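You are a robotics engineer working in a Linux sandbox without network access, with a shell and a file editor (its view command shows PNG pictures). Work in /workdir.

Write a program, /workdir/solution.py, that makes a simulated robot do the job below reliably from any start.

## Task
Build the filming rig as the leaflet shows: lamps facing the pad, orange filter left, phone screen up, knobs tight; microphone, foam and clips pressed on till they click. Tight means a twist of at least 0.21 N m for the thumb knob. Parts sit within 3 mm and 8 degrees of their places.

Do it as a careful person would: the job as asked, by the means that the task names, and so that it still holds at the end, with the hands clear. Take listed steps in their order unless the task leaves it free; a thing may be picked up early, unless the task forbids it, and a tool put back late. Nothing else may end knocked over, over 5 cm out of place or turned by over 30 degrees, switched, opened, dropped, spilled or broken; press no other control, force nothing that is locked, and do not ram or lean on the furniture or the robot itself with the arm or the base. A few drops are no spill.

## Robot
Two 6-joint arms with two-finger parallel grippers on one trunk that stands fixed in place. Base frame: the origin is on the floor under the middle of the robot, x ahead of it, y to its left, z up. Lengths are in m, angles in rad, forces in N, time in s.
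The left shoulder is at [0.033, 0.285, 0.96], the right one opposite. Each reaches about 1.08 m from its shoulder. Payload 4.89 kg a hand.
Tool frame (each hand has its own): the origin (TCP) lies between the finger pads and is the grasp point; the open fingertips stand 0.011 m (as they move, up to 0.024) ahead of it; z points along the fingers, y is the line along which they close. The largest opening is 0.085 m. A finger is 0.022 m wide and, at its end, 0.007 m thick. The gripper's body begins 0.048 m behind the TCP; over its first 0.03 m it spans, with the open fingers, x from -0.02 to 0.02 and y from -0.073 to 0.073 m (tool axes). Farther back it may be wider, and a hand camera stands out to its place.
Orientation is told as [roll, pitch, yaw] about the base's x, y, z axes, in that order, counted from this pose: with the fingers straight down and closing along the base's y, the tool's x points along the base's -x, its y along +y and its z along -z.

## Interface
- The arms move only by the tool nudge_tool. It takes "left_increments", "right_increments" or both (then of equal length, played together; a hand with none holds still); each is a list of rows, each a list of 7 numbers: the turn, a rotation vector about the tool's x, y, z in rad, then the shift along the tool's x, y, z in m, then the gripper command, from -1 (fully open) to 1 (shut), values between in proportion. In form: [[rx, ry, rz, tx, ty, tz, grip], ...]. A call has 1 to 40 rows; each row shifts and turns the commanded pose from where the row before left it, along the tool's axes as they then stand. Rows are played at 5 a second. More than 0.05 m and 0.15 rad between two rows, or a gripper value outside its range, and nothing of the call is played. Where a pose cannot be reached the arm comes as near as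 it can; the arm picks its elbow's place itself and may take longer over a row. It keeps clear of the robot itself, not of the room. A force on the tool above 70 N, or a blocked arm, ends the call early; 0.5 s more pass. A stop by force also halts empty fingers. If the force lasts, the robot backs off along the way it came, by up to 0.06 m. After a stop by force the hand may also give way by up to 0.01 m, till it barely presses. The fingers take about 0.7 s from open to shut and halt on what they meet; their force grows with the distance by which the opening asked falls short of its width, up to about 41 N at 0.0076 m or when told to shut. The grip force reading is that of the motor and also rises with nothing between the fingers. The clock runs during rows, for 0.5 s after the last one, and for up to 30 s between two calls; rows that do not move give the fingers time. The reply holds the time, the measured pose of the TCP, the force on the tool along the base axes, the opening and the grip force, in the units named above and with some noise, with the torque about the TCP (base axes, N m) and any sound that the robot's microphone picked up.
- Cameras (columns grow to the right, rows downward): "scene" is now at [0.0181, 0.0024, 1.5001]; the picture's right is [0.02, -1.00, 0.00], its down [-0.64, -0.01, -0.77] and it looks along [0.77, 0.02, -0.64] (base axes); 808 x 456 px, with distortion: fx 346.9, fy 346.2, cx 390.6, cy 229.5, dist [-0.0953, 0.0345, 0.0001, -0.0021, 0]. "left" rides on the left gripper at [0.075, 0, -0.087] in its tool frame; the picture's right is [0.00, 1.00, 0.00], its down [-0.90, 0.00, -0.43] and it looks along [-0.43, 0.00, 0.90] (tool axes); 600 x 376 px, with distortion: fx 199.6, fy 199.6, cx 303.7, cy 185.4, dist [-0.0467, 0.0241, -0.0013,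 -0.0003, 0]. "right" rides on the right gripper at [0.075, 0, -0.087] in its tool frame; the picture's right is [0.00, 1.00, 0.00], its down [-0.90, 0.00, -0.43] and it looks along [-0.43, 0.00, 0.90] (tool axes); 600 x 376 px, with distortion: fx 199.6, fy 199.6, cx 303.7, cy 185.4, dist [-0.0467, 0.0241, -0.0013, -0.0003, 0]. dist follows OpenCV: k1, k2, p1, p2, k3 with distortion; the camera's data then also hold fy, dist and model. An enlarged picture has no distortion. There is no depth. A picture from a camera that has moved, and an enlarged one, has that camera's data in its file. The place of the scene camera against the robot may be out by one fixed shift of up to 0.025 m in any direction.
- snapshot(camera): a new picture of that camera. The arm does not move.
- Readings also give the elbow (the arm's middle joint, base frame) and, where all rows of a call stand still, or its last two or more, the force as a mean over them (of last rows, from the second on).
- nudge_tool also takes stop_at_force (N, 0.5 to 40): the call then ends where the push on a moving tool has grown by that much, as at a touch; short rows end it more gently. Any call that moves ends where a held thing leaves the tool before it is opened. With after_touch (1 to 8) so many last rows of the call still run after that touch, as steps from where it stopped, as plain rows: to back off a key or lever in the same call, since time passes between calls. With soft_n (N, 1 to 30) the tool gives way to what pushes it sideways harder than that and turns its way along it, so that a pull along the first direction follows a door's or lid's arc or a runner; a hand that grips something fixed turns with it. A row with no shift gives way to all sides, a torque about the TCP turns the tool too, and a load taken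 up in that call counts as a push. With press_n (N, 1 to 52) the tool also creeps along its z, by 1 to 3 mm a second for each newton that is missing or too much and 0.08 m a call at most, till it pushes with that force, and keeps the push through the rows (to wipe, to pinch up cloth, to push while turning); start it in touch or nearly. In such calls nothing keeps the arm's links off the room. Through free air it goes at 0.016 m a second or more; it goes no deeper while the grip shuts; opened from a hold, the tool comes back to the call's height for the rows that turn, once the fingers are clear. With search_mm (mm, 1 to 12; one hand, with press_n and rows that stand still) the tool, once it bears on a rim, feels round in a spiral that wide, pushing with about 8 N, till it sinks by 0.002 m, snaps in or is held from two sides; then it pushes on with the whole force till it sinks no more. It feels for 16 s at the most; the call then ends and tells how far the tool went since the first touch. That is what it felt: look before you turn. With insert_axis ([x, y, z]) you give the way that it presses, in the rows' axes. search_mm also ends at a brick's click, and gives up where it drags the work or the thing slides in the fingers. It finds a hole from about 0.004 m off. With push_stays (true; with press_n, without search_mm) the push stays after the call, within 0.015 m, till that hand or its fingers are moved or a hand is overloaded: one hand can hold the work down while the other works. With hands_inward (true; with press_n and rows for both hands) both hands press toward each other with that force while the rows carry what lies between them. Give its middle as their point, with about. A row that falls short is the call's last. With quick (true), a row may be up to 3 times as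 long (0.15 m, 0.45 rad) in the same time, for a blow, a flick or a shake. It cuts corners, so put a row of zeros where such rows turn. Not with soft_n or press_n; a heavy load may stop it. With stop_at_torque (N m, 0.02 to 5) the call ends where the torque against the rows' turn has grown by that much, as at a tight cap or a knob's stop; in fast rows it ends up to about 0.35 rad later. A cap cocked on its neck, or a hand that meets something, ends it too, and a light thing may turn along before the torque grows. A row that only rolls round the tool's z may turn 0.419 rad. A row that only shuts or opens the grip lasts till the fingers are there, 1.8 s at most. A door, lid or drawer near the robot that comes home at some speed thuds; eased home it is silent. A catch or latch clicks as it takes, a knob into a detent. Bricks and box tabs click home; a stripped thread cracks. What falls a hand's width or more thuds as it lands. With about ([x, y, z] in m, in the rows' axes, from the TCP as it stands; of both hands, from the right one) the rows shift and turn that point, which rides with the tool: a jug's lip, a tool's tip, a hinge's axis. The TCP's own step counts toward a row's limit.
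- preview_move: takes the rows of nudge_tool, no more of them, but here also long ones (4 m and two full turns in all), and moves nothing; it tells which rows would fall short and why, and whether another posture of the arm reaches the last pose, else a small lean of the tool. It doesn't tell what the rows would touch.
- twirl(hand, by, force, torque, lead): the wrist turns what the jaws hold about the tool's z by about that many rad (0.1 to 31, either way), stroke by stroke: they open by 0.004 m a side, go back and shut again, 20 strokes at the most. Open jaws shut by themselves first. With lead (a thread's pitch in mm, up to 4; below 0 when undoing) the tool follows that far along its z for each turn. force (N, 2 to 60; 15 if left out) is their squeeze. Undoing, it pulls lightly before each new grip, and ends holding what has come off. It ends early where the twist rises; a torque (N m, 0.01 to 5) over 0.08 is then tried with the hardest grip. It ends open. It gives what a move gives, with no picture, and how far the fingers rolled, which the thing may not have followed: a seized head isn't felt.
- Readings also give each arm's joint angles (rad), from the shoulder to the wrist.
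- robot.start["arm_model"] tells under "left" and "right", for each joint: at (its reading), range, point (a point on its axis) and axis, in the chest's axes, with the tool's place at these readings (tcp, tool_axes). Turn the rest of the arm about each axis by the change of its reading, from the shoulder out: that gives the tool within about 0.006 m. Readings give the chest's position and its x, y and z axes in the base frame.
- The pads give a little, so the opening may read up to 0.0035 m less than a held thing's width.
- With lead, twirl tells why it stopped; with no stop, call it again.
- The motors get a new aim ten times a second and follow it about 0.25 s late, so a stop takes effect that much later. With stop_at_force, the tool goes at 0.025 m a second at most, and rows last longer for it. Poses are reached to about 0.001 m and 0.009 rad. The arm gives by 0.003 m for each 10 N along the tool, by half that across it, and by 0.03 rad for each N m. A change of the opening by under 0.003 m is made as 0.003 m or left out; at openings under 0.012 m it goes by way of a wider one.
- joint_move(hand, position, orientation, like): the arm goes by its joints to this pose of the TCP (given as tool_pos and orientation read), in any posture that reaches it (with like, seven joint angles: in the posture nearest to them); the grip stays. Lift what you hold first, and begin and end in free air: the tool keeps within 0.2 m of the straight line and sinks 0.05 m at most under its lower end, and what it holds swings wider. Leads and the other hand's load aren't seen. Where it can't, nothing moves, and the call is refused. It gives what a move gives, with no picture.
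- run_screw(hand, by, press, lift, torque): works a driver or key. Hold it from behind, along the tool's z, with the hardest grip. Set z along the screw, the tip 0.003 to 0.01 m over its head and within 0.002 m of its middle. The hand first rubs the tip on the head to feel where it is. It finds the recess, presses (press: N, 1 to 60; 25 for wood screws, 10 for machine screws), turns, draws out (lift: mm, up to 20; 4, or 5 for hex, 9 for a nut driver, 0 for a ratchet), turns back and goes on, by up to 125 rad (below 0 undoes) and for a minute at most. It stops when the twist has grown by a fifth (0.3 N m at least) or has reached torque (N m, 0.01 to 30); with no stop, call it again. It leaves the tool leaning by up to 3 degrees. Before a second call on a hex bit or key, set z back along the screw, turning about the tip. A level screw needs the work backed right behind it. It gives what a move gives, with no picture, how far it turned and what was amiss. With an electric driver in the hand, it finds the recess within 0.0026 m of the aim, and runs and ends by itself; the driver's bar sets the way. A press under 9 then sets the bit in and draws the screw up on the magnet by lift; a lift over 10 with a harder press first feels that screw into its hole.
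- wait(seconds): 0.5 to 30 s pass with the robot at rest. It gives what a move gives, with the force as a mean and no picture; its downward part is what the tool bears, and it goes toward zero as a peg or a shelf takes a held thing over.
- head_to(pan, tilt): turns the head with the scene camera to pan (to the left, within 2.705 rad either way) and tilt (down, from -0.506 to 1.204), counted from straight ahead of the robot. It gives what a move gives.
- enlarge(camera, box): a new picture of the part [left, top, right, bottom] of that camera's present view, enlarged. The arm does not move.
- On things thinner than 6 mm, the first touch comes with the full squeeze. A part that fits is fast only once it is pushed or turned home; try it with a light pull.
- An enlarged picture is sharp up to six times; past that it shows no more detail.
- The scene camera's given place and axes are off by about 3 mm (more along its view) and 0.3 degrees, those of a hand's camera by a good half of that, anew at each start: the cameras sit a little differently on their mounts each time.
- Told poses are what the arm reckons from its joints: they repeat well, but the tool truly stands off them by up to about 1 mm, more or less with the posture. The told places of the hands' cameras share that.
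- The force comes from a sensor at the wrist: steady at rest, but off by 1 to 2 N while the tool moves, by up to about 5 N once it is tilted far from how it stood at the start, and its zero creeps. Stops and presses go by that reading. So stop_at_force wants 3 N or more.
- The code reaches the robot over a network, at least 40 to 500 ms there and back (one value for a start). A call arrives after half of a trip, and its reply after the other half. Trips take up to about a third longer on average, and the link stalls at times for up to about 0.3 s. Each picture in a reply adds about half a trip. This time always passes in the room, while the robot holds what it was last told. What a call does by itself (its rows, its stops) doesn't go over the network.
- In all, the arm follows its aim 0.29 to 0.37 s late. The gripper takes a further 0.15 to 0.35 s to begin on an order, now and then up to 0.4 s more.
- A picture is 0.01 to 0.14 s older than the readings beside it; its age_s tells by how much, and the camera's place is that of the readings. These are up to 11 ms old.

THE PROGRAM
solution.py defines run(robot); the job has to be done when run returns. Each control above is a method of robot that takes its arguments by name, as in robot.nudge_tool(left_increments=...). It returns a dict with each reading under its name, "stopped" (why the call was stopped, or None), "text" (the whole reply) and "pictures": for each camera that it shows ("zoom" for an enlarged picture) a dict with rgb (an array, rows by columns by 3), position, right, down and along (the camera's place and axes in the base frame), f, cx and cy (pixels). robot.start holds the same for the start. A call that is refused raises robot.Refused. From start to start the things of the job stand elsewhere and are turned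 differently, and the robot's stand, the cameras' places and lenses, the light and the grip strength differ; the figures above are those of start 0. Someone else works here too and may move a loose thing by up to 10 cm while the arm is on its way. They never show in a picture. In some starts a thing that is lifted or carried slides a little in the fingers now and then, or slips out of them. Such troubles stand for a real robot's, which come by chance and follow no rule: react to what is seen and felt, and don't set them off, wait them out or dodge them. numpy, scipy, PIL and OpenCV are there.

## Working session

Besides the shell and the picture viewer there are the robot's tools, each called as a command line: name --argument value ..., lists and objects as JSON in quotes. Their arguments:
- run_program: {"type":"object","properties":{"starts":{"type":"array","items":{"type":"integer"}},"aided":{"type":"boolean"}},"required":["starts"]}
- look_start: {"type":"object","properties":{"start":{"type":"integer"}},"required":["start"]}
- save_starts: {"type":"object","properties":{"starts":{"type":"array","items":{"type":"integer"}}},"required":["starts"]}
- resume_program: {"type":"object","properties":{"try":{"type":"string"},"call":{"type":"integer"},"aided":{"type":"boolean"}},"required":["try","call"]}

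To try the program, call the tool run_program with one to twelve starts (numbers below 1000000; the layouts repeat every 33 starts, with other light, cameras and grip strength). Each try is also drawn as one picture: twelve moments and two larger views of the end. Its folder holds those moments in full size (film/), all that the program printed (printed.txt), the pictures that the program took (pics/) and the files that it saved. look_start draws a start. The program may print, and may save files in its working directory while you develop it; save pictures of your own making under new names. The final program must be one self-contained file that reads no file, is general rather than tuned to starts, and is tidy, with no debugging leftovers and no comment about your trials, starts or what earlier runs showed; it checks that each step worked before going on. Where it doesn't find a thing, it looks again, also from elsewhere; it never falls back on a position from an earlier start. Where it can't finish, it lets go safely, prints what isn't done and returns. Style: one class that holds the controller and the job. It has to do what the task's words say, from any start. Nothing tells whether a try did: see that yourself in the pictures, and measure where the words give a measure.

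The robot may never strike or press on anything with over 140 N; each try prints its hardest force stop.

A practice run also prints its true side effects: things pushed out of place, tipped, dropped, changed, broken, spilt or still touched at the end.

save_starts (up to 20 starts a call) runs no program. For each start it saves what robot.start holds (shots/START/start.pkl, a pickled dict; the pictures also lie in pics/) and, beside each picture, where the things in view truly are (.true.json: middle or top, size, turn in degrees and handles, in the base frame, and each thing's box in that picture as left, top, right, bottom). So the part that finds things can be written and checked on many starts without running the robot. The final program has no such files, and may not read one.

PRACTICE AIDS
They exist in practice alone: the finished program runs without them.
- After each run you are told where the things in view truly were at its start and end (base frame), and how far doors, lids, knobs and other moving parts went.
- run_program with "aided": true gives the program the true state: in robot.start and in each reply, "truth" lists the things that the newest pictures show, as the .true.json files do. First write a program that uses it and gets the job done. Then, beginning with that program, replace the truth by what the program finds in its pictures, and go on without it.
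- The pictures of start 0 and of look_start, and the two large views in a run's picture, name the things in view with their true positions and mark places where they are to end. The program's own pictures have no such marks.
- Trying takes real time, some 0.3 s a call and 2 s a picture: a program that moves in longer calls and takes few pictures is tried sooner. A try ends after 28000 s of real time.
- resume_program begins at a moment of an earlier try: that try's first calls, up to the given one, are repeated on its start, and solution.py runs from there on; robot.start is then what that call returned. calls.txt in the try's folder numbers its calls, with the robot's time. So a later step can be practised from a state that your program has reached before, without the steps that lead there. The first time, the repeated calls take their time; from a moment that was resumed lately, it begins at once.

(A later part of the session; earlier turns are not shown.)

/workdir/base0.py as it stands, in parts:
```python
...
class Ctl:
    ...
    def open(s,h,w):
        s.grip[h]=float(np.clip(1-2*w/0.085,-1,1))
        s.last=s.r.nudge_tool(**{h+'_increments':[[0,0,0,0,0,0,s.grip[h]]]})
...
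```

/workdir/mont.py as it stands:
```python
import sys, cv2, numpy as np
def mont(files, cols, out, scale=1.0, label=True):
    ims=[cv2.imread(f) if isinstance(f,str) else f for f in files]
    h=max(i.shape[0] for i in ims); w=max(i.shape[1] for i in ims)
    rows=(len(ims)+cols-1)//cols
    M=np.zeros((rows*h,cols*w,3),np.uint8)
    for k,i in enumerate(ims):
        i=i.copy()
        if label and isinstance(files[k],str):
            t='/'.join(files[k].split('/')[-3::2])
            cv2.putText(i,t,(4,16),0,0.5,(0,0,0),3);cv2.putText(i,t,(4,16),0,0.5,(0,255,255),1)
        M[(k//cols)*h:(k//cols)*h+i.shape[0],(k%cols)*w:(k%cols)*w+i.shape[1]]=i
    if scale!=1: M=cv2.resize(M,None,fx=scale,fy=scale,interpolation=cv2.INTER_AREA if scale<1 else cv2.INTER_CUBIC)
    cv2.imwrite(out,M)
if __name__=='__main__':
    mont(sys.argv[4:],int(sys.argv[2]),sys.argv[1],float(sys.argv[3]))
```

```bash
cd /workdir; cat src/o_act.py
```

```text
    # ------------------------------------------------------------ taking and giving

    def widest_gap(self, hand, thing, tool, width, margins):
        """The widest opening that the surroundings allow for this grip."""
        gaps = np.minimum(width + 2 * MM * np.array(margins), FULL_OPEN)
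        rooms = np.array([self.jaw_room(hand, thing, thing.pose, tool[None], gap)[0] for gap in gaps])
        return gaps[np.argmax(rooms >= min(rooms.max(), 2.5 * MM))]

    def pick(self, thing, move):
        """Takes the part by the planned grip and lifts it."""
        hand, shape = move.hand, thing.shape
        tool = thing.pose @ move.grip
        self.clear_way(hand)
        self.set_gap(hand, self.widest_gap(hand, thing, tool, move.width, (10, 7, 5, 3.5)))
        self.travel(hand, tool @ pose(-APPROACH * Z))
        view = self.shoot(hand, place(thing.pose, shape.middle), shape.radius + 0.005)
        T, support = refine(shape, thing.pose, [view], [0.002, 0.002, 0.0005, 0.01, 0.01, 0.02], self.others(thing))
        log("pick", thing.kind.name, hand.name, "gap %.1f" % (1000 * hand.gap), "support %.2f" % support, moved(thing.pose, T, shape)); show("pick", [view], [(shape, T)])  #D
        if support < 0.65 * thing.support:
            raise Trouble("it is not where it was")
        thing.pose, tool = T, T @ move.grip
        self.settle(hand, tool @ pose(-APPROACH * Z), -tool[:3, 2], within=0.45 * MM)
        hand.engaged = -tool[:3, 2]
        if not self.creep(hand, tool, 7, 0.004):
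            raise Trouble("the fingers met something on their way")
        self.set_gap(hand, move.width - 0.005 if thing.kind.name == "foam" else 0)
        if not -0.007 < self.opening(hand) - move.width < 0.002 or self.opening(hand) < 0.002:
            raise Trouble("the fingers did not close on it")
        hand.load, hand.hold, hand.width, hand.engaged = thing, inv(move.grip), self.opening(hand), Z
        if not self.creep(hand, shifted(hand.aim, LIFT * Z), 20, 0.005):
            raise Trouble("it is stuck")
        hand.engaged = None
        self.measure_hold(hand)

    def measure_hold(self, hand):
        """Finds how the part sits in the hand, which is in free air. It may have slid and turned between the pads."""
        shape = hand.load.shape
        if hand.load.kind.name == "foam":
            across = hand.hold[1, :3]
            shape = make_shape([(shape.corners + np.outer(shape.corners @ across, across) * (self.opening(hand) / 0.03 - 1), "red")])
        view = self.shoot(hand, place(hand.aim @ hand.hold, shape.middle), shape.radius + 0.012, past_load=False)
        pads = view.tool @ pose((tip_reach(hand.width) - 0.006) * Z)
        fits = [refine(shape, T, [view], [0.0015, 0.0005, 0.0015, 0.012, 0.04, 0.012], (), (2.5, 1.5, 1, 0.6, 0.4),
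                       view.tool[:3, :3], place(inv(T), pads[:3, 3]))
                for T in [view.tool @ hand.hold, *slides(shape, view.tool @ hand.hold, pads, view)]]
        T, support = fits[np.argmax([fit[1] + 0.06 * (k == 0) for k, fit in enumerate(fits)])]
        log("hold", np.array([f[1] for f in fits]), moved(hand.hold, inv(view.tool) @ T, shape), "open %.1f" % (1000 * self.opening(hand))); show("hold", [view], [(shape, T)])  #D
        if self.opening(hand) < max(hand.gap + 0.5 * MM, 1.5 * MM) and support < 0.6:
            hand.load.pose, hand.load = None, None
            raise Trouble("it slipped out of the fingers")
        hand.hold, hand.width = inv(view.tool) @ T, self.opening(hand)

    def release(self, hand):
        """Lets go of the part where it is and draws the hand back."""
        thing, hand.load = hand.load, None
        thing.pose, hand.engaged = self.measured(hand) @ hand.hold, -hand.aim[:3, 2]
        self.set_gap(hand, self.widest_gap(hand, thing, hand.aim, self.opening(hand) + MM, (7, 5, 3.5, 2)))
        self.draw_back(hand)

    def draw_back(self, hand):
        """Takes the hand back into free air the way it came."""
        if hand.engaged is not None:
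            self.play(hand, line(hand.aim, shifted(hand.aim, APPROACH * hand.engaged), 0.012))
            hand.engaged = None
            self.reckon(hand)

    def suits(self, hand, targets, ways):
        """Which of these poses of the held part the hand can reach, with room for itself, when shifted by each of the ways."""
        good = np.ones(len(targets), bool)
        for way in ways:
            tools = shifted(targets, way) @ inv(hand.hold)
            good &= (reach_room(hand.name, tools) > 0) & (tools[:, 2, 2] < -0.2)
            good[good] = self.clearance(hand, tools[good], hand_balls(hand.width), far=5 * MM) > 0
        return good

    def put_down(self, hand, target=None):
        """Sets the held part down in that pose or, if the hand can't, in the best other one."""
        thing = hand.load
        if target is None or not self.suits(hand, target[None], [0.5 * MM * Z, 0.015 * Z])[0]:
            options = self.parking(thing, thing.kind.stands) + [(T, cost + 3) for T, cost in self.parking(thing, thing.kind.ups)]
            targets = np.concatenate([T @ like_turns(thing.kind.turns) for T, _ in options])
            costs = np.repeat([cost for _, cost in options], thing.kind.turns) + (targets @ inv(hand.hold))[:, 2, 2]
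            order = np.argsort(costs)
            batches = (batch[self.suits(hand, batch, [0.5 * MM * Z, 0.015 * Z])] for batch in np.array_split(targets[order], len(order) // 100 + 1))
            target = next((batch[0] for batch in batches if len(batch)), None)
        if target is None:
            T = hand.aim @ hand.hold
            target = resting(thing.shape, T[None, :3, :3], place(options[0][0], thing.shape.middle), MAT)[0]
        self.travel(hand, shifted(target, 0.015 * Z) @ inv(hand.hold))
        self.measure_hold(hand)
        tool = target @ inv(hand.hold)
        self.travel(hand, shifted(tool, 0.012 * Z))
        self.creep(hand, shifted(tool, -3 * MM * Z), 4, MM)
        log("PUT", offset(self, hand, target))  #D
        self.release(hand)

    # ------------------------------------------------------------ fitting

    def relocate(self, thing, T):
        """Notes a new pose of a part, which what is built on it shares."""
        for other in self.things:
            if other.host is thing:
                self.relocate(other, T @ inv(thing.pose) @ other.pose)
        thing.pose = T

    def peek(self, hand, tool, host, point):
        """Measures the host around that point, looking past the held part from two sides with the tool turned as given."""
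        edge = place(host.pose, host.shape.edge)
        edge = edge[np.argsort(np.linalg.norm(edge - point, axis=1))[:150:3]]
        around = (point - place(tool @ hand.hold, hand.load.shape.middle)) * [1, 1, 0]
        offsets = np.array(list(product(*[np.arange(-3, 4) * 0.018] * 2, (0.012, 0.03, 0.055))))
        poses = shifted(np.tile(tool, (len(offsets), 1, 1)), around + offsets)
        poses = poses[reach_room(hand.name, poses) > 0.002]
        poses = poses[self.clearance(hand, poses, self.outline(hand)) > 7 * MM]
        others, scores = self.others(host), np.zeros(len(poses))
        for k, T in enumerate(poses):
            view = Record(pose=T @ hand.mount, blockers=self.blockers(hand, T))
            seen = place(inv(view.pose), edge)
            shown = unblocked(view, edge, others) & (np.abs(seen[:, :2]) < seen[:, 2:] * [1.0, 0.72]).all(1)
            scores[k] = shown.mean() - 3 * np.linalg.norm(seen.mean(0)) - 2 * np.linalg.norm(T[:3, 3] - tool[:3, 3] - around)
        views = []
        while len(views) < 2 and np.isfinite(scores).any():
            T = poses[scores.argmax()]
            scores[np.linalg.norm((poses - T)[:, :2, 3], axis=1) < 0.05] = -np.inf
            self.travel(hand, T)
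            views.append(self.shoot(hand, point, 0.05))
        if not views:
            views = self.look_around(hand, point, 0.07, 0.22, 2, 0.3)
        T, support = refine(host.shape, host.pose, views, [0.002, 0.002, 0.001, 0.006, 0.006, 0.01], others,
                            (3, 2, 1.2, 0.7, 0.5), pivot=place(inv(host.pose), point))
        log("host", host.kind.name, len(views), "support %.2f" % support, "d", 1000 * (place(T @ inv(host.pose), point) - point), "r", np.degrees(rotvec(T[:3, :3] @ host.pose[:3, :3].T)), "lean", np.degrees(T[:2, 2])); show("host", views, [(host.shape, T)], others)  #D
        if support < 0.4:
            raise Trouble("the rig is not where it was")
        self.relocate(host, T)

    def seat(self, spot):
        """Where the part of that place is to end, and the way from there to where it is free."""
        host = spot.host.part.pose
        T = host @ spot.at
        if spot.posts:
            left, right = (place(post.part.pose, 0.1505 * Z) for post in spot.posts)
            T = pose((left + right) / 2, turn_onto(T[:3, 0], (right - left) * [1, 1, 0]) @ T[:3, :3])
        return T, host[:3, :3] @ spot.way

    def best_like(self, hand, spot, like):
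        """Of the part's like turns in its seat, the one nearest to the given one that suits the way it is held."""
        (seat, way), likes = self.seat(spot), like_turns(hand.load.kind.turns)
        likes = likes[self.suits(hand, seat @ likes, [unit(way) * 1.5 * MM, way, way + HOVER * Z])]
        if not len(likes):
            self.put_down(hand)
            raise Trouble("it has to be gripped anew", look=False)
        return likes[np.abs(likes - like).sum((1, 2)).argmin()]

    def insert(self, hand, spot, like):
        """Guides the held part into its seat. Where it is stopped short, it looks again and then feels around."""
        thing, host = hand.load, spot.host.part
        rings = [radius * MM * rot(np.radians(bearing) * Z) @ X for radius in (0.8, 1.6) for bearing in (0, 180, 60, 240, 120, 300)]
        for number, aside in enumerate([0 * Z, 0 * Z] + rings):
            like = self.best_like(hand, spot, like)
            seat, way = self.seat(spot)
            if number in (0, 1, 8):
                marks = [(post.part, place(post.part.pose, 0.16 * Z)) for post in spot.posts]
                for mark, point in marks or [(host, seat[:3, 3] + way[2] * Z)]:
                    self.peek(hand, shifted(seat @ like, way + HOVER * Z) @ inv(hand.hold), mark, point)
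                seat, way = self.seat(spot)
            target = shifted(seat @ like, host.pose[:3, :3] @ aside)
            for _ in range(4):
                hold = hand.hold
                self.travel(hand, shifted(target, way + HOVER * Z) @ inv(hold))
                self.measure_hold(hand)
                if np.abs(place(hold, thing.shape.corners) - place(hand.hold, thing.shape.corners)).max() < 3 * MM:
                    break
                self.best_like(hand, spot, like)
            tool, out = target @ inv(hand.hold), unit(way)
            self.settle(hand, shifted(tool, way + HOVER * Z), Z, hand.hold[:3, 3])
            if spot.kind == "lamp":
                self.creep(hand, shifted(hand.aim, -(HOVER + 3 * MM) * Z), 4, MM)
                tool[2, 3] = hand.aim[2, 3] - 0.4 * MM
                self.play(hand, [shifted(tool, way)], 3)
            for force in (6, 14):
                self.creep(hand, shifted(tool, -0.008 * out), force + 2 * (spot.kind == "lamp"), 1.3 * MM)
                short = ((self.measured(hand) @ hand.hold)[:3, 3] - target[:3, 3]) @ out
                log("IN", number, force, "short %.1f" % (1000 * short), offset(self, hand, target))  #D
                if short < spot.slack:
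                    return like
                if short > np.linalg.norm(way) - 2.5 * MM:
                    break
            self.play(hand, line(hand.aim, shifted(hand.aim, way - (short - MM) * out), 0.004), 0)
            self.play(hand, line(hand.aim, shifted(tool, way + HOVER * Z), 0.004))
        self.put_down(hand)
        raise Trouble("it does not go in")

    def push(self, hand, force):
        """Presses straight down with that force, and eases off again."""
        self.creep(hand, shifted(hand.aim, -force * 0.7 * MM * Z), force, MM)
        log("PUSHED", force, self.reading(hand, "ft_force"))  #D
        self.play(hand, line(hand.aim, self.measured(hand), 0.003))

    def press_home(self, hand, thing, force):
        """Presses on the top of a part that stands in its seat, with the shut fingers."""
        top = place(thing.pose, thing.shape.high * Z)
        tools = np.array([pose(top, rot(yaw * Z) @ rot(tilt * Y) @ DOWN) @ pose(-tip_reach(0) * Z - 0.008 * np.sign(tilt) * X)
                          for tilt in np.radians([0, 15, -15, 30, -30, 45, -45]) for yaw in np.radians(np.arange(0, 360, 30))])
        tools = tools[reach_room(hand.name, shifted(tools, 0.015 * Z)) > 0.002]
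        tools = tools[self.clearance(hand, tools, hand_balls(0), self.obstacles(thing)) > MM]
        if not len(tools):
            raise Trouble("the fingers can't get at it")
        self.set_gap(hand, 0)
        self.travel(hand, shifted(tools[0], 0.015 * Z))
        self.creep(hand, shifted(tools[0], -0.005 * Z), 5, 1.3 * MM)
        self.push(hand, force)
        self.play(hand, line(hand.aim, shifted(tools[0], 0.03 * Z), 0.01))

    def stroke(self, hand, knob):
        """The longest turn that the hand can give the knob with little tilt, as tool poses around its rim's middle."""
        rim, best = pose(place(knob.pose, KNOB_RIM)), []
        for tilt in np.radians([0, 10, -10, 20, -20, 30, -30, 40, -40, 50, -50]):
            grip = pose(turn=rot(tilt * Y) @ DOWN) @ pose((6 * MM - tip_reach(0.032)) * Z)
            poses = np.array([pose(turn=rot(-yaw * Z)) @ grip for yaw in np.arange(0, 4 * np.pi, STROKE_STEP)])
            free = np.min([reach_room(hand.name, rim @ poses @ pose(-back * Z)) for back in (0, APPROACH)], 0) > 0.004
            free &= self.clearance(hand, rim @ poses, hand_balls(KNOB_GAP), self.obstacles(knob)) > MM
            ends = np.flatnonzero(np.r_[True, ~free, True])
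            longest = np.diff(ends).argmax()
            arc = poses[ends[longest]:ends[longest + 1] - 1]
            if len(arc) > len(best) and len(best) < 14:
                best = arc[max(0, len(arc) // 2 - 15):][:31]
        return best

    def twist(self, hand, knob):
        """The torque on the tool about the knob's axis."""
        lever = self.measured(hand)[:3, 3] - knob.pose[:3, 3]
        return (self.reading(hand, "ft_torque") + np.cross(lever, self.reading(hand, "ft_force")))[2]

    def tighten(self, knob):
        """Runs a knob that sits on its stud down stroke by stroke, and turns it on in small steps till it is tight."""
        hand, arc = max(((hand, self.stroke(hand, knob)) for hand in self.hands.values()),
                        key=lambda pair: len(pair[1]) and min(len(pair[1]), 14) - 5 * pair[1][0][2, 2] + 0.01 * len(pair[1]))
        if len(arc) < 5:
            raise Trouble("the hand has no room to turn it")
        log("stroke", hand.name, len(arc), np.degrees(angle(arc[0][:3, 2], -Z)))  #D
        self.clear_way(hand)
        self.set_gap(hand, KNOB_GAP)
        self.travel(hand, pose(place(knob.pose, KNOB_RIM)) @ arc[0] @ pose(-APPROACH * Z))
        turned, seen, snug = 0.0, -np.inf, False
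        while turned < 3 * THREAD:
            if turned > seen + 6:
                view, seen = self.shoot(hand, place(knob.pose, knob.shape.middle), 0.025), turned
                T, support = refine(knob.shape, knob.pose, [view], [0.001, 0.001, 0.002, 0.005, 0.005, 1e-4], self.others(knob), (3, 2, 1.2, 0.7, 0.5))
                log("knob", "turned %.1f support %.2f" % (turned, support), moved(knob.pose, T, knob.shape), 1000 * T[:3, 3]); show("knob", [view], [(knob.shape, T)])  #D
                if support < 0.5:
                    raise Trouble("it is not on its stud")
                knob.pose = T
            poses, done = pose(place(knob.pose, KNOB_RIM)) @ arc, 0
            hand.engaged = -poses[0][:3, 2]
            self.settle(hand, poses[0], hand.engaged, within=0.6 * MM)
            idle = self.twist(hand, knob)
            self.set_gap(hand, 0)
            if not snug:
                snug = not self.play(hand, poses[1:], stop_at_torque=0.12)
                done = np.abs(poses - hand.aim).max((1, 2)).argmin()
            twists = [0.0]
            while snug and done < len(arc) - 1 and min(twists[-2:]) < TIGHT and twists[-1] < 1.3 * TIGHT and len(twists) < 40:
                step = np.clip(TIGHT - twists[-1], 0.02, 0.08)
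                axis = pose(knob.pose[:3, 3])
                self.play(hand, [axis @ pose(turn=rot(-step * Z)) @ inv(axis) @ hand.aim], 3)
                twists.append(self.twist(hand, knob) - idle)
                done += step / STROKE_STEP
                snug = len(twists) < 6 or max(twists) > 0.09
            log("  stroke", "done %.1f" % done, snug, np.array(twists), "open %.1f" % (1000 * self.opening(hand)))  #D
            hand.engaged = -hand.aim[:3, 2]
            self.set_gap(hand, KNOB_GAP)
            if twists[-1] >= TIGHT:
                return self.draw_back(hand)
            turned += done * STROKE_STEP
            knob.pose = shifted(knob.pose, -done * STROKE_STEP * LEAD * Z * (not snug))
            self.play(hand, poses[int(done):0:-1], 0)
        raise Trouble("it does not get tight")

    def in_seat(self, thing, spot, views):
        """Whether the views show the part in its seat."""
        T, support = refine(thing.shape, thing.pose, views, [0.001, 0.001, 0.002, 0.02, 0.02, 0.02], self.others(thing), (3, 2, 1.2, 0.7, 0.5))
        seat = self.seat(spot)[0]
        shift = place(T, thing.shape.middle * Z) - place(seat, thing.shape.middle * Z)
        turn = np.linalg.norm(rotvec((inv(seat @ like_turns(thing.kind.turns)) @ T)[:, :3, :3]), axis=1).min()
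        turn = angle(T[:3, 2], seat[:3, 2]) if thing.kind.turns == ROUND else turn
        log("RESULT", spot.name, len(views), "%.2f" % support, 1000 * shift, "%.1f deg" % np.degrees(turn)); show("result", views, [(thing.shape, T)], self.others(thing))  #D
        thing.pose = T
        return support > 0.4 and np.linalg.norm(shift) < 2.5 * MM and turn < np.radians(5)

    def fit(self, hand, spot, like):
        """Puts the held part into its place, makes it fast and checks that it sits there."""
        thing, host, clicks = hand.load, spot.host.part, self.clicks
        self.insert(hand, spot, like)
        if spot.kind in CLICKING and self.clicks == clicks:
            self.set_gap(hand, 0)
            self.push(hand, 24)
        slid = spot.kind in CLICKING and self.clicks > clicks
        self.release(hand)
        if slid:
            thing.pose[:3, 3] = self.seat(spot)[0][:3, 3]
        point = place(thing.pose, thing.shape.middle)
        for force in (28, 34, 40):
            if spot.kind in CLICKING and self.clicks == clicks:
                self.press_home(hand, thing, force)
                thing.pose[:3, 3] = self.seat(spot)[0][:3, 3]
        if not self.in_seat(thing, spot, [self.shoot(hand, point, thing.shape.radius + 0.02)]):
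            views = self.look_around(hand, point, thing.shape.radius + 0.03, max(0.19, 2 * thing.shape.radius), 3)
            self.relocate(host, refine(host.shape, host.pose, views, [0.002, 0.002, 0.001, 0.006, 0.006, 0.01], self.others(host))[0])
            if not self.in_seat(thing, spot, views):
                raise Trouble("it does not sit in its place", look=False)
        thing.host, spot.part = host, thing
        spot.fast = spot.kind != "knob" and (spot.kind not in CLICKING or self.clicks > clicks)

    # ------------------------------------------------------------ the job

    def holder(self, thing):
        return next((hand for hand in self.hands.values() if hand.load is thing), None)

    def choose(self, spots, turn):
        """The next of these places to fill, with the part for it; the turn steps through the other choices."""
        things = [thing for thing in self.loose() if thing.kind.name in [spot.kind for spot in spots]]
        costs = {}
        for (i, thing), (j, spot) in product(enumerate(things), enumerate(spots)):
            if thing.kind.name == spot.kind and self.holder(thing):
                return thing, spot
            if thing.kind.name == spot.kind and thing.pose is not None:
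                seat, way = self.seat(spot)
                costs[i, j] = min(self.plan(thing, seat, way)[0], 3) + np.linalg.norm(seat[:3, 3] - thing.pose[:3, 3])
        if not costs:
            raise Trouble("its part can't be found")
        order = sorted(costs, key=lambda pair: 1.01 * costs[pair] + costs.get((1 - pair[0], 1 - pair[1]), 0))
        i, j = order[turn % len(order)]
        return things[i], spots[j]

    def bring(self, thing, spot):
        """Takes a part to its place, by way of regrips where it needs them."""
        if self.holder(thing):
            self.measure_hold(self.holder(thing))
            return self.fit(self.holder(thing), spot, np.eye(4))
        for _ in range(4):
            self.inspect(thing)
            seat, way = self.seat(spot)
            cost, move = self.plan(thing, seat, way)
            if cost > 2:
                cost, move = self.plan(thing, seat, way, self.parking(thing, thing.kind.stands))
            if move is None:
                raise Trouble("no grip serves", look=False)
            log("PLAN", spot.name, "%.2f" % cost, move.hand.name, move.count, "tilt", np.degrees([angle((T @ move.grip)[:3, 2], -Z) for T in (thing.pose, move.target)]), "w", 1000 * move.width)  #D
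            self.pick(thing, move)
            if move.last:
                return self.fit(move.hand, spot, inv(seat) @ move.target)
            self.put_down(move.hand, move.target)
        raise Trouble("it can't be stood up")

    def free_hands(self):
        """After a mishap, takes the hands back into free air and notes what they have lost."""
        for hand in self.hands.values():
            if hand.load and self.opening(hand) < 1.5 * MM:
                hand.load.pose, hand.load = None, None
            if hand.engaged is not None and not hand.load and hand.gap < self.opening(hand) + 2 * MM:
                self.set_gap(hand, self.opening(hand) + 0.008)
            self.draw_back(hand)

    def work_on(self, step):
        """Does one step of the leaflet. Tells whether it is done."""
        mishaps, look = 0, False
        while mishaps < 8 and not all(spot.fast for spot in step):
            if checkpoint(self, step[0].kind): raise SystemExit  #D
            try:
                if look or self.base is None:
                    self.take_stock()
                look, empty = False, [spot for spot in step if spot.part is None]
                unfinished = [spot for spot in step if spot.part and not spot.fast]
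                if unfinished:
                    self.make_fast(unfinished[0])
                elif empty:
                    self.bring(*self.choose(empty, mishaps // 2))
            except Trouble as trouble:
                log("TROUBLE", step[0].kind, trouble)  #D
                mishaps, look, self.reason = mishaps + 1, trouble.look, str(trouble)
                self.free_hands()
        return mishaps < 8

    def make_fast(self, spot):
        if spot.kind != "knob":
            raise Trouble("it gives no click", look=False)
        self.tighten(spot.part)
        spot.fast = True

    def build(self):
        """Works through the leaflet as far as it gets, takes the hands away and tells what is left undone."""
        all(self.work_on(step) for step in self.steps)
        for hand in self.hands.values():
            if hand.load:
                self.put_down(hand)
            self.clear_way(hand)
        undone = [spot.name for step in self.steps for spot in step if not spot.fast]
        print(f"Not done, as {self.reason}: {', '.join(undone)}." if undone else "The rig is built.")


def run(robot):
    RigBuilder(robot).build()
```

```bash
cd /workdir; cat dbg.py load.py devsolution.py lg.sh dev.py
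```

```text
# executed after the sources in dev runs: logging, overlays, checkpoints
import os,pickle,time,json,traceback,re
_LOG=None; _N=[0]; _CALLS=[0]; _T=[0.0]; _T0=time.time(); TRY=os.path.basename(os.getcwd())
def log(*a):
    global _LOG
    if _LOG is None: _LOG=open(f'/workdir/logs/{TRY}.log' if 'start' in TRY else os.devnull,'w',buffering=1)
    print('%4d %5.0f'%(_CALLS[0],_T[0]),*[('%.2f'%x if isinstance(x,float) else x) for x in a],file=_LOG)
def moved(A,B,shape):
    return 'd %s r %s'%(((place(B,shape.middle)-place(A,shape.middle))*1000).round(1),np.degrees(rotvec(B[:3,:3]@A[:3,:3].T)).round(1))
def lying(T,shape):
    return 'at %s up %s low %.1f'%((place(T,shape.middle)*1000).round(),T[2,:3].round(2),1000*place(T,shape.corners)[:,2].min())
def offset(b,hand,target):
    T=inv(target)@b.measured(hand)@hand.hold
    return 'off %s r %s F %s'%((T[:3,3]*1000).round(1),np.degrees(rotvec(T[:3,:3])).round(1),np.round(b.reply.get(hand.name+'_mean force',b.reply[hand.name+'_ft_force']),1))
def brief(b,hand,goal):
    M=b.measured(hand); r=b.reply
    extra=[k+'='+str(v).replace('the force on the tool changed by as much as was asked','FORCE').replace("; the commanded pose now lies on the row's line, as far along as the tool got",'') for k,v in r.items() if v and not k.startswith(('left','right','chest','head','stopped in')) and k not in('text','pictures','time_s')]
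    return 'miss %s %s F %s open %.1f %s'%(((M[:3,3]-goal[:3,3])*1000).round(1),np.degrees(rotvec(M[:3,:3]@goal[:3,:3].T)).round(1),np.round(r[hand.name+'_ft_force'],1),1000*r[hand.name+'_opening'],' '.join(extra))
def show(tag,views,things,others=()):
    if 'start' not in TRY: return
    os.makedirs('ov',exist_ok=True)
    for k,view in enumerate(views):
        im=np.ascontiguousarray(view.rgb[...,::-1])
        for j,(sh,T) in enumerate(things):
            i=visible_edges(sh,T,view,others)
            for u,v in project(view,place(T,sh.edge[i]))[0]: cv2.circle(im,(int(u*8),int(v*8)),8,((0,255,0),(255,0,255))[j%2],-1,cv2.LINE_AA,3)
        cv2.putText(im,'%s %d %s'%(TRY,_CALLS[0],tag),(3,14),0,.5,(0,0,0),3); cv2.putText(im,'%s %d %s'%(TRY,_CALLS[0],tag),(3,14),0,.5,(0,255,255))
        cv2.imwrite('ov/%04d_%s%d.jpg'%(_CALLS[0],tag,k),im,[1,88])
    if tag!='knob': pickle.dump(([dict(rgb=cv2.imencode('.png',v.rgb)[1],pose=v.pose,f=v.f,centre=v.centre,tool=v.tool,blockers=[T for _,T in v.blockers]) for v in views],[T for _,T in things]),open('ov/%04d_%s.pkl'%(_CALLS[0],tag),'wb'))
class _P(pickle.Pickler):
    def persistent_id(s,o): return s.ids.get(id(o))
def _table(b):
    t={'kind:'+n:k for n,k in b.kinds.items()}; t.update({'shape:'+n:k.shape for n,k in b.kinds.items()}); t.update({'model:'+n:k for n,k in b.models.items()}); return t
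def checkpoint(b,name):
    log('==== checkpoint',name,'real %.0f cpu %.0f'%(time.time()-_T0,time.process_time()))
    if 'start' not in TRY: return
    os.makedirs('ck',exist_ok=True)
    p=_P(open('ck/%d.pkl'%_CALLS[0],'wb')); p.ids={id(v):k for k,v in _table(b).items()}
    p.dump({k:v for k,v in vars(b).items() if k not in('robot','kinds','models')})
    return name==(open('/workdir/stopat').read().strip() if os.path.exists('/workdir/stopat') else None)
def restore(b,f):
    t=_table(b); u=type('U',(pickle.Unpickler,),dict(persistent_load=lambda s,k:t[k]))(open(f,'rb')); vars(b).update(u.load())
class Proxy:
    def __init__(s,r): s.r=r; s.start=r.start; s.Refused=r.Refused
    def __getattr__(s,n):
        def f(**k):
            _CALLS[0]+=1; r=getattr(s.r,n)(**k); _T[0]=r.get('time_s',_T[0])
            m=re.findall(r'(?im)^.*(?:sound|heard|click|thud|crack).*$',r['text'])
            if m: log('   HEARD',[x[:200] for x in m])
            return r
        return f
def run(robot):
    R=json.load(open('/workdir/resume.json')) if os.path.exists('/workdir/resume.json') else {}
    s=TRY.split('start')[-1]
    try:
        if s in R and robot.start.get('time_s',1)>0:
            b=RigBuilder.__new__(RigBuilder); b.robot=Proxy(robot); b.kinds,b.models=part_kinds(),fixture_shapes()
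            restore(b,'/workdir/runs/%s/ck/%d.pkl'%tuple(R[s])); _CALLS[0]=R[s][1]
            for st,new in zip(b.steps,leaflet_steps()):
                for a,c in zip(st,new): vars(a).update({k:v for k,v in vars(c).items() if k not in('host','part','posts','fast')})
        else: b=RigBuilder(Proxy(robot))
        b.build()
        checkpoint(b,'end')
    except SystemExit: pass
    except Exception:
        log(traceback.format_exc()); print(traceback.format_exc()[-300:])
import glob as _g
SRC=''.join(open(f).read() for f in sorted(_g.glob('/workdir/src/*.py')))+open('/workdir/dbg.py').read()
import linecache; linecache.cache['rig']=(len(SRC),None,SRC.splitlines(True),'rig')
exec(compile(SRC,'rig','exec'))
np.set_printoptions(precision=2,suppress=True,linewidth=170)
import os
os.environ['OMP_NUM_THREADS']=os.environ['OPENBLAS_NUM_THREADS']='1'
import sys; sys.path.insert(0,'/workdir')
from load import run
#!/bin/bash
# lg.sh RUN [from] [to]: main lines of a log (plays only when stopped / heard)
f=$(ls logs/$1*.log | head -1)
awk -v a=${2:-0} -v b=${3:-99999} '$1+0>=a && $1+0<=b || $1+0==0' $f | grep -v "   settle\|HEARD" | awk '!/   play/ || /stopped=|heard=/' | cut -c1-${W:-210}
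import sys; sys.path.insert(0,'/workdir')
import load
from load import *
import pickle,glob,json,time
from mont import mont
NAMES={'rig base':'base','linen stage pad':'pad','shoe lamp':'lamp','lamp battery':'battery','orange lamp filter':'orange filter','blue lamp filter':'blue filter','rig upright':'upright','phone bridge':'bridge','phone':'phone','microphone':'microphone','foam windshield':'foam','thumb knob':'knob','phone clip':'clip'}
def truth(s):
    out=[]
    for c in ('scene','left','right'):
        for t in json.load(open(f'/workdir/shots/{s%33}/pics/000_{c}.true.json'))['things']:
            if t['name'] in NAMES and not any(o['centre']==t['centre'] for o in out): out.append(dict(t,kind=NAMES[t['name']]))
    return out
def view_of(v,cam=None):
    w=make_view(dict(rgb=v['rgb'],f=v['f'],cx=v['centre'][0]+.5,cy=v['centre'][1]+.5),v['pose'] if cam is None else cam); w.tool=v['tool']; return w
def overlay(view,things,scale=1,labels=()):
    im=cv2.resize(view.rgb[...,::-1],None,fx=scale,fy=scale,interpolation=cv2.INTER_CUBIC)
    for sh,T in things:
        i=visible_edges(sh,T,view)
        for u,v in (project(view,place(T,sh.edge[i]))[0]+.5)*scale-.5: cv2.circle(im,(int(u*8),int(v*8)),5,(0,255,0),-1,cv2.LINE_AA,3)
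    return im
_tips=None
def survey_of(s):
    global _tips
    _tips=_tips or fixture_shapes()['fingertips']
    d=pickle.load(open(f'/workdir/data/s{s}.pkl','rb')); M={}
    for h in SIDE:
        v=view_of(d[h]['pics'][0]); T,_=refine(_tips,v.tool,[v],[.003]*3+[.004]*3,reaches=(5,4,3,2,1.2,.7,.4)); M[h]=inv(T)@v.pose
    V=[]
    for i,v in enumerate(d['survey']):
        h='right' if i<9 else 'left'; w=view_of(v,v['tool']@M[h]); w.hand=h; V.append(w)
    return V
STARTS=sorted(int(f.split('/s')[-1][:-4]) for f in glob.glob('/workdir/data/s*.pkl'))
def ortho(V,z,x0=.55,x1=1.1,y0=-.62,y1=.72,res=.001):
    xs=np.arange(x1,x0,-res); ys=np.arange(y1,y0,-res)
    P=np.stack(np.broadcast_arrays(xs[:,None],ys[None],z),-1); best=np.full(P.shape[:2],-1.); im=np.zeros(P.shape,np.uint8)
    for v in V:
        px=project(v,P)[0]; q=-unit(P-v.pose[:3,3])[...,2]*in_frame(v,px); m=q>np.maximum(best,0)
        im[m]=cv2.remap(v.rgb[...,::-1].copy(),px.astype(np.float32),None,cv2.INTER_LINEAR)[m]; best[m]=q[m]
    return im
def toneview(v):
    col={'red':(0,0,255),'orange':(0,128,255),'yellow':(0,255,255),'green':(0,255,0),'blue':(255,0,0),'white':(255,255,255),'dark':(160,0,160),'hole':(0,0,0)}
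    im=np.full(v.rgb.shape,110.)
    for t,c in col.items():
        a=np.clip(v.tones[...,TONES.index(t)]/50,0,1)[...,None]; im=im*(1-a)+a*np.array(c)
    return im.astype(np.uint8)
def grainview(v):
    g=v.grain; h=np.dstack([(np.arctan2(g[...,1],g[...,0])+np.pi)*90/np.pi,np.full(g.shape[:2],255),np.linalg.norm(g,axis=2)*255]).astype(np.uint8); return cv2.cvtColor(h,cv2.COLOR_HSV2BGR)

def load_ov(f,models=None):
    """views, poses of an overlay pickle"""
    import pickle,cv2,load
    vs,Ts=pickle.load(open(f,'rb')); out=[]
    for v in vs:
        bl=[] if models is None else [(models[n],T) for n,T in zip(('finger','finger','palm'),v['blockers'])]
        w=load.make_view(dict(rgb=cv2.imdecode(v['rgb'],1),f=v['f'],cx=v['centre'][0]+.5,cy=v['centre'][1]+.5),v['pose'],bl); w.tool=v['tool']; out.append(w)
    return out,Ts
```

```bash
cd /workdir; cat > build.py <<'EOF'
"""build.py [out]: the self-contained program from src/*.py"""
import glob,sys
text=''.join(open(f).read() for f in sorted(glob.glob('/workdir/src/*.py')))
text=''.join(l for l in text.splitlines(True) if not l.rstrip().endswith('#D'))
compile(text,'solution','exec')
out=sys.argv[1] if len(sys.argv)>1 else '/workdir/tmp/final.py'
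open(out,'w').write(text); print(out,text.count('\n'),'lines; longest',max(map(len,text.splitlines())))
EOF
python build.py; cp devsolution.py solution.py; ls resume.json stopat 2>&1; free -m
```

```text
/workdir/tmp/final.py 1742 lines; longest 151
ls: cannot access 'resume.json': No such file or directory
ls: cannot access 'stopat': No such file or directory
               total        used        free      shared  buff/cache   available
Mem:            3984         332        3504          13         370        3652
Swap:              0           0           0
```

run_program --starts '[15,0,7,26]'

```text
start 15: the program ran to its end; ended at 2792 s after 1116 calls; force stops 0; side effects: none; picture: runs/019_start15/film.png
truly, at the start (base frame, m): rig base middle [0.798, 0.137, 0.76], turned 175.0 degrees; linen stage pad middle [0.862, 0.456, 0.754], turned -84.0 degrees; shoe lamp middle [0.648, 0.325, 0.772], turned 147.0 degrees; lamp battery middle [0.635, 0.435, 0.767], turned 135.0 degrees; orange lamp filter middle [0.74, 0.431, 0.774], turned -86.0 degrees; rig upright middle [0.9, 0.356, 0.834], turned -86.0 degrees; shoe lamp middle [0.67, -0.128, 0.772], turned 121.0 degrees; lamp battery middle [0.76, -0.096, 0.767], turned -83.0 degrees; blue lamp filter middle [0.76, -0.141, 0.774], turned -87.0 degrees; rig upright middle [0.91, -0.047, 0.834], turned -87.0 degrees; phone bridge middle [0.705, 0.538, 0.754], turned -173.0 degrees; phone middle [0.751, -0.246, 0.76], turned 3.0 degrees; microphone middle [0.911, -0.237, 0.792], turned -87.0 degrees; foam windshield middle [0.676, -0.057, 0.765], turned 135.0 degrees; thumb knob middle [0.734, 0.342, 0.757], turned 34.0 degrees; phone clip middle [0.807, 0.331, 0.753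], turned -18.0 degrees
truly, at the end (base frame, m): rig base middle [0.801, 0.065, 0.76], turned 177.0 degrees; linen stage pad middle [0.801, 0.076, 0.756], turned -3.0 degrees; shoe lamp middle [0.72, 0.12, 0.774], turned -4.0 degrees; lamp battery middle [0.713, 0.12, 0.794], turned -4.0 degrees; orange lamp filter middle [0.876, 0.111, 0.788], turned -3.0 degrees; rig upright middle [0.909, 0.029, 0.836], turned -4.0 degrees; shoe lamp middle [0.888, 0.11, 0.774], turned 177.0 degrees; lamp battery middle [0.894, 0.11, 0.794], turned -3.0 degrees; blue lamp filter middle [0.731, 0.12, 0.788], turned 176.0 degrees; rig upright middle [0.689, 0.042, 0.836], turned -4.0 degrees; phone bridge middle [0.8, 0.036, 0.906], turned 177.0 degrees; phone middle [0.779, -0.051, 0.752], turned 174.0 degrees; microphone middle [0.742, 0.005, 0.794], turned 71.0 degrees; foam windshield middle [0.742, 0.005, 0.837], turned -67.0 degrees; thumb knob middle [0.689, 0.042, 0.917], turned 75.0 degrees; phone clip middle [0.639, 0.257, 0.749], turned 60.0 degrees
Not done, as the base can't be found: left clip, right clip.

start 0: the program ran to its end; ended at 907 s after 367 calls; force stops 0; side effects: rig stage is still touched; picture: runs/019_start0/film.png
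truly, at the start (base frame, m): rig base middle [0.824, 0.054, 0.76], turned -90.0 degrees; linen stage pad middle [0.934, 0.349, 0.754], turned -3.0 degrees; shoe lamp middle [0.675, 0.228, 0.772], turned 144.0 degrees; lamp battery middle [0.69, 0.316, 0.767], turned 59.0 degrees; orange lamp filter middle [0.795, 0.348, 0.774], turned -91.0 degrees; rig upright middle [0.949, 0.261, 0.834], turned -91.0 degrees; shoe lamp middle [0.722, -0.174, 0.772], turned 73.0 degrees; lamp battery middle [0.844, -0.424, 0.745], turned 82.0 degrees; blue lamp filter middle [0.795, -0.23, 0.774], turned -90.0 degrees; rig upright middle [0.95, -0.145, 0.834], turned -90.0 degrees; phone bridge middle [0.831, 0.462, 0.764], turned -1.0 degrees; phone middle [0.78, -0.335, 0.76], turned 0.0 degrees; microphone middle [0.94, -0.335, 0.792], turned -90.0 degrees; foam windshield middle [0.94, -0.245, 0.765], turned -90.0 degrees; thumb knob middle [0.748, 0.266, 0.757], turned -173.0 degrees; phone clip middle [0.811, 0.206, 0.752], turned 79.0 degrees
truly, at the end (base frame, m): rig base middle [0.824, 0.054, 0.76], turned -90.0 degrees; linen stage pad middle [0.934, 0.543, 0.784], turned 28.0 degrees; shoe lamp middle [0.658, 0.25, 0.756], turned 158.0 degrees; lamp battery middle [0.742, 0.386, 0.767], turned 90.0 degrees; orange lamp filter middle [0.814, 0.471, 0.774], turned -59.0 degrees; rig upright middle [1.0, 0.481, 0.834], turned -59.0 degrees; shoe lamp middle [0.722, -0.174, 0.772], turned 73.0 degrees; lamp battery middle [0.844, -0.424, 0.745], turned 82.0 degrees; blue lamp filter middle [0.795, -0.23, 0.774], turned -90.0 degrees; rig upright middle [0.95, -0.145, 0.834], turned -90.0 degrees; phone bridge middle [0.787, 0.583, 0.764], turned 30.0 degrees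; phone middle [0.78, -0.335, 0.76], turned 0.0 degrees; microphone middle [0.94, -0.335, 0.792], turned -90.0 degrees; foam windshield middle [0.94, -0.245, 0.765], turned -90.0 degrees; thumb knob middle [0.817, 0.375, 0.757], turned -142.0 degrees; phone clip middle [0.812, 0.206, 0.749], turned 78.0 degrees
 * Z) @ inv(hand.hold))
    ~~~~~~~~~~~^^^^^^^^^^^^^^^^^^^^^^^^^^^^^^^^^^^^^^^^^^^^^^^^^^^
  File "rig", line 1107, in travel
    self.follow(hand, goal)
    ~~~~~~~~~~~^^^^^^^^^^^^
  File "rig", line 1112, in follow
    raise Trouble("no free way for the arm")
load.Trouble: no free way for the arm

start 7: the program ran to its end; ended at 68 s after 34 calls; force stops 0; side effects: none; picture: runs/019_start7/film.png
truly, at the start (base frame, m): rig base middle [0.781, -0.012, 0.76], turned -169.0 degrees; linen stage pad middle [0.869, 0.326, 0.754], turned -91.0 degrees; shoe lamp middle [0.61, 0.166, 0.76], turned 128.0 degrees; lamp battery middle [0.729, 0.147, 0.753], turned -176.0 degrees; orange lamp filter middle [0.756, 0.314, 0.774], turned -87.0 degrees; rig upright middle [0.915, 0.236, 0.834], turned -87.0 degrees; shoe lamp middle [0.587, -0.224, 0.756], turned 18.0 degrees; lamp battery middle [0.851, -0.459, 0.745], turned 95.0 degrees; blue lamp filter middle [0.745, -0.28, 0.774], turned -90.0 degrees; rig upright middle [0.9, -0.195, 0.834], turned -90.0 degrees; phone bridge middle [0.864, 0.425, 0.754], turned -4.0 degrees; phone middle [0.73, -0.385, 0.76], turned 0.0 degrees; microphone middle [0.89, -0.385, 0.792], turned -90.0 degrees; foam windshield middle [0.881, -0.335, 0.765], turned -29.0 degrees; thumb knob middle [0.665, 0.262, 0.757], turned 150.0 degrees; phone clip middle [0.788, 0.224, 0.757], turned -133.0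 degrees
truly, at the end (base frame, m): rig base middle [0.781, -0.012, 0.76], turned -169.0 degrees; linen stage pad middle [0.869, 0.326, 0.754], turned -91.0 degrees; shoe lamp middle [0.61, 0.166, 0.76], turned 128.0 degrees; lamp battery middle [0.729, 0.147, 0.753], turned -176.0 degrees; orange lamp filter middle [0.756, 0.314, 0.774], turned -87.0 degrees; rig upright middle [0.915, 0.236, 0.834], turned -87.0 degrees; shoe lamp middle [0.587, -0.224, 0.756], turned 18.0 degrees; lamp battery middle [0.851, -0.459, 0.745], turned 95.0 degrees; blue lamp filter middle [0.745, -0.28, 0.774], turned -90.0 degrees; rig upright middle [0.9, -0.195, 0.834], turned -90.0 degrees; phone bridge middle [0.864, 0.425, 0.754], turned -4.0 degrees; phone middle [0.73, -0.385, 0.76], turned 0.0 degrees; microphone middle [0.89, -0.385, 0.792], turned -90.0 degrees; foam windshield middle [0.881, -0.335, 0.765], turned -29.0 degrees; thumb knob middle [0.665, 0.262, 0.757], turned 150.0 degrees; phone clip middle [0.788, 0.224, 0.757], turned -133.0 degrees
n build
    self.clear_way(hand)
    ~~~~~~~~~~~~~~^^^^^^
  File "rig", line 1102, in clear_way
    self.follow(other, PARKED[other.name])
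    ~~~~~~~~~~~^^^^^^^^^^^^^^^^^^^^^^^^^^^
  File "rig", line 1112, in follow
    raise Trouble("no free way for the arm")
load.Trouble: no free way for the arm

start 26: the program ran to its end; ended at 1296 s after 532 calls; force stops 0; side effects: none; picture: runs/019_start26/film.png
truly, at the start (base frame, m): rig base middle [0.911, 0.163, 0.76], turned -86.0 degrees; linen stage pad middle [0.968, 0.467, 0.754], turned -88.0 degrees; shoe lamp middle [0.753, 0.417, 0.772], turned 49.0 degrees; lamp battery middle [0.787, 0.29, 0.745], turned 5.0 degrees; orange lamp filter middle [0.845, 0.45, 0.774], turned -90.0 degrees; rig upright middle [1.0, 0.365, 0.834], turned -90.0 degrees; shoe lamp middle [0.782, -0.08, 0.772], turned -141.0 degrees; lamp battery middle [0.693, -0.173, 0.745], turned -5.0 degrees; blue lamp filter middle [0.845, -0.13, 0.774], turned -90.0 degrees; rig upright middle [1.0, -0.045, 0.834], turned -90.0 degrees; phone bridge middle [0.948, 0.578, 0.754], turned -34.0 degrees; phone middle [0.83, -0.235, 0.76], turned 0.0 degrees; microphone middle [0.99, -0.235, 0.792], turned -90.0 degrees; foam windshield middle [0.952, -0.324, 0.755], turned -11.0 degrees; thumb knob middle [0.865, 0.396, 0.757], turned 111.0 degrees; phone clip middle [0.951, 0.399, 0.757], turned -91.0 degrees
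truly, at the end (base frame, m): rig base middle [0.911, 0.163, 0.76], turned -86.0 degrees; linen stage pad middle [0.885, 0.16, 0.761], turned -94.0 degrees; shoe lamp middle [0.753, 0.417, 0.772], turned 49.0 degrees; lamp battery middle [0.787, 0.29, 0.745], turned 5.0 degrees; orange lamp filter middle [0.845, 0.45, 0.774], turned -90.0 degrees; rig upright middle [1.0, 0.365, 0.834], turned -90.0 degrees; shoe lamp middle [0.782, -0.08, 0.772], turned -141.0 degrees; lamp battery middle [0.693, -0.173, 0.745], turned -5.0 degrees; blue lamp filter middle [0.845, -0.13, 0.774], turned -90.0 degrees; rig upright middle [1.0, -0.045, 0.834], turned -90.0 degrees; phone bridge middle [0.948, 0.578, 0.754], turned -34.0 degrees; phone middle [0.83, -0.235, 0.76], turned 0.0 degrees; microphone middle [0.99, -0.235, 0.792], turned -90.0 degrees; foam windshield middle [0.952, -0.324, 0.755], turned -11.0 degrees; thumb knob middle [0.865, 0.396, 0.757], turned 111.0 degrees; phone clip middle [0.951, 0.399, 0.757], turned -91.0 degrees
Not done, as the base can't be found: pad, microphone, foam, left lamp, right lamp, left battery, right battery, orange filter, blue filter, left upright, right upright, bridge, left knob, right knob, phone, left clip, right clip.
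```

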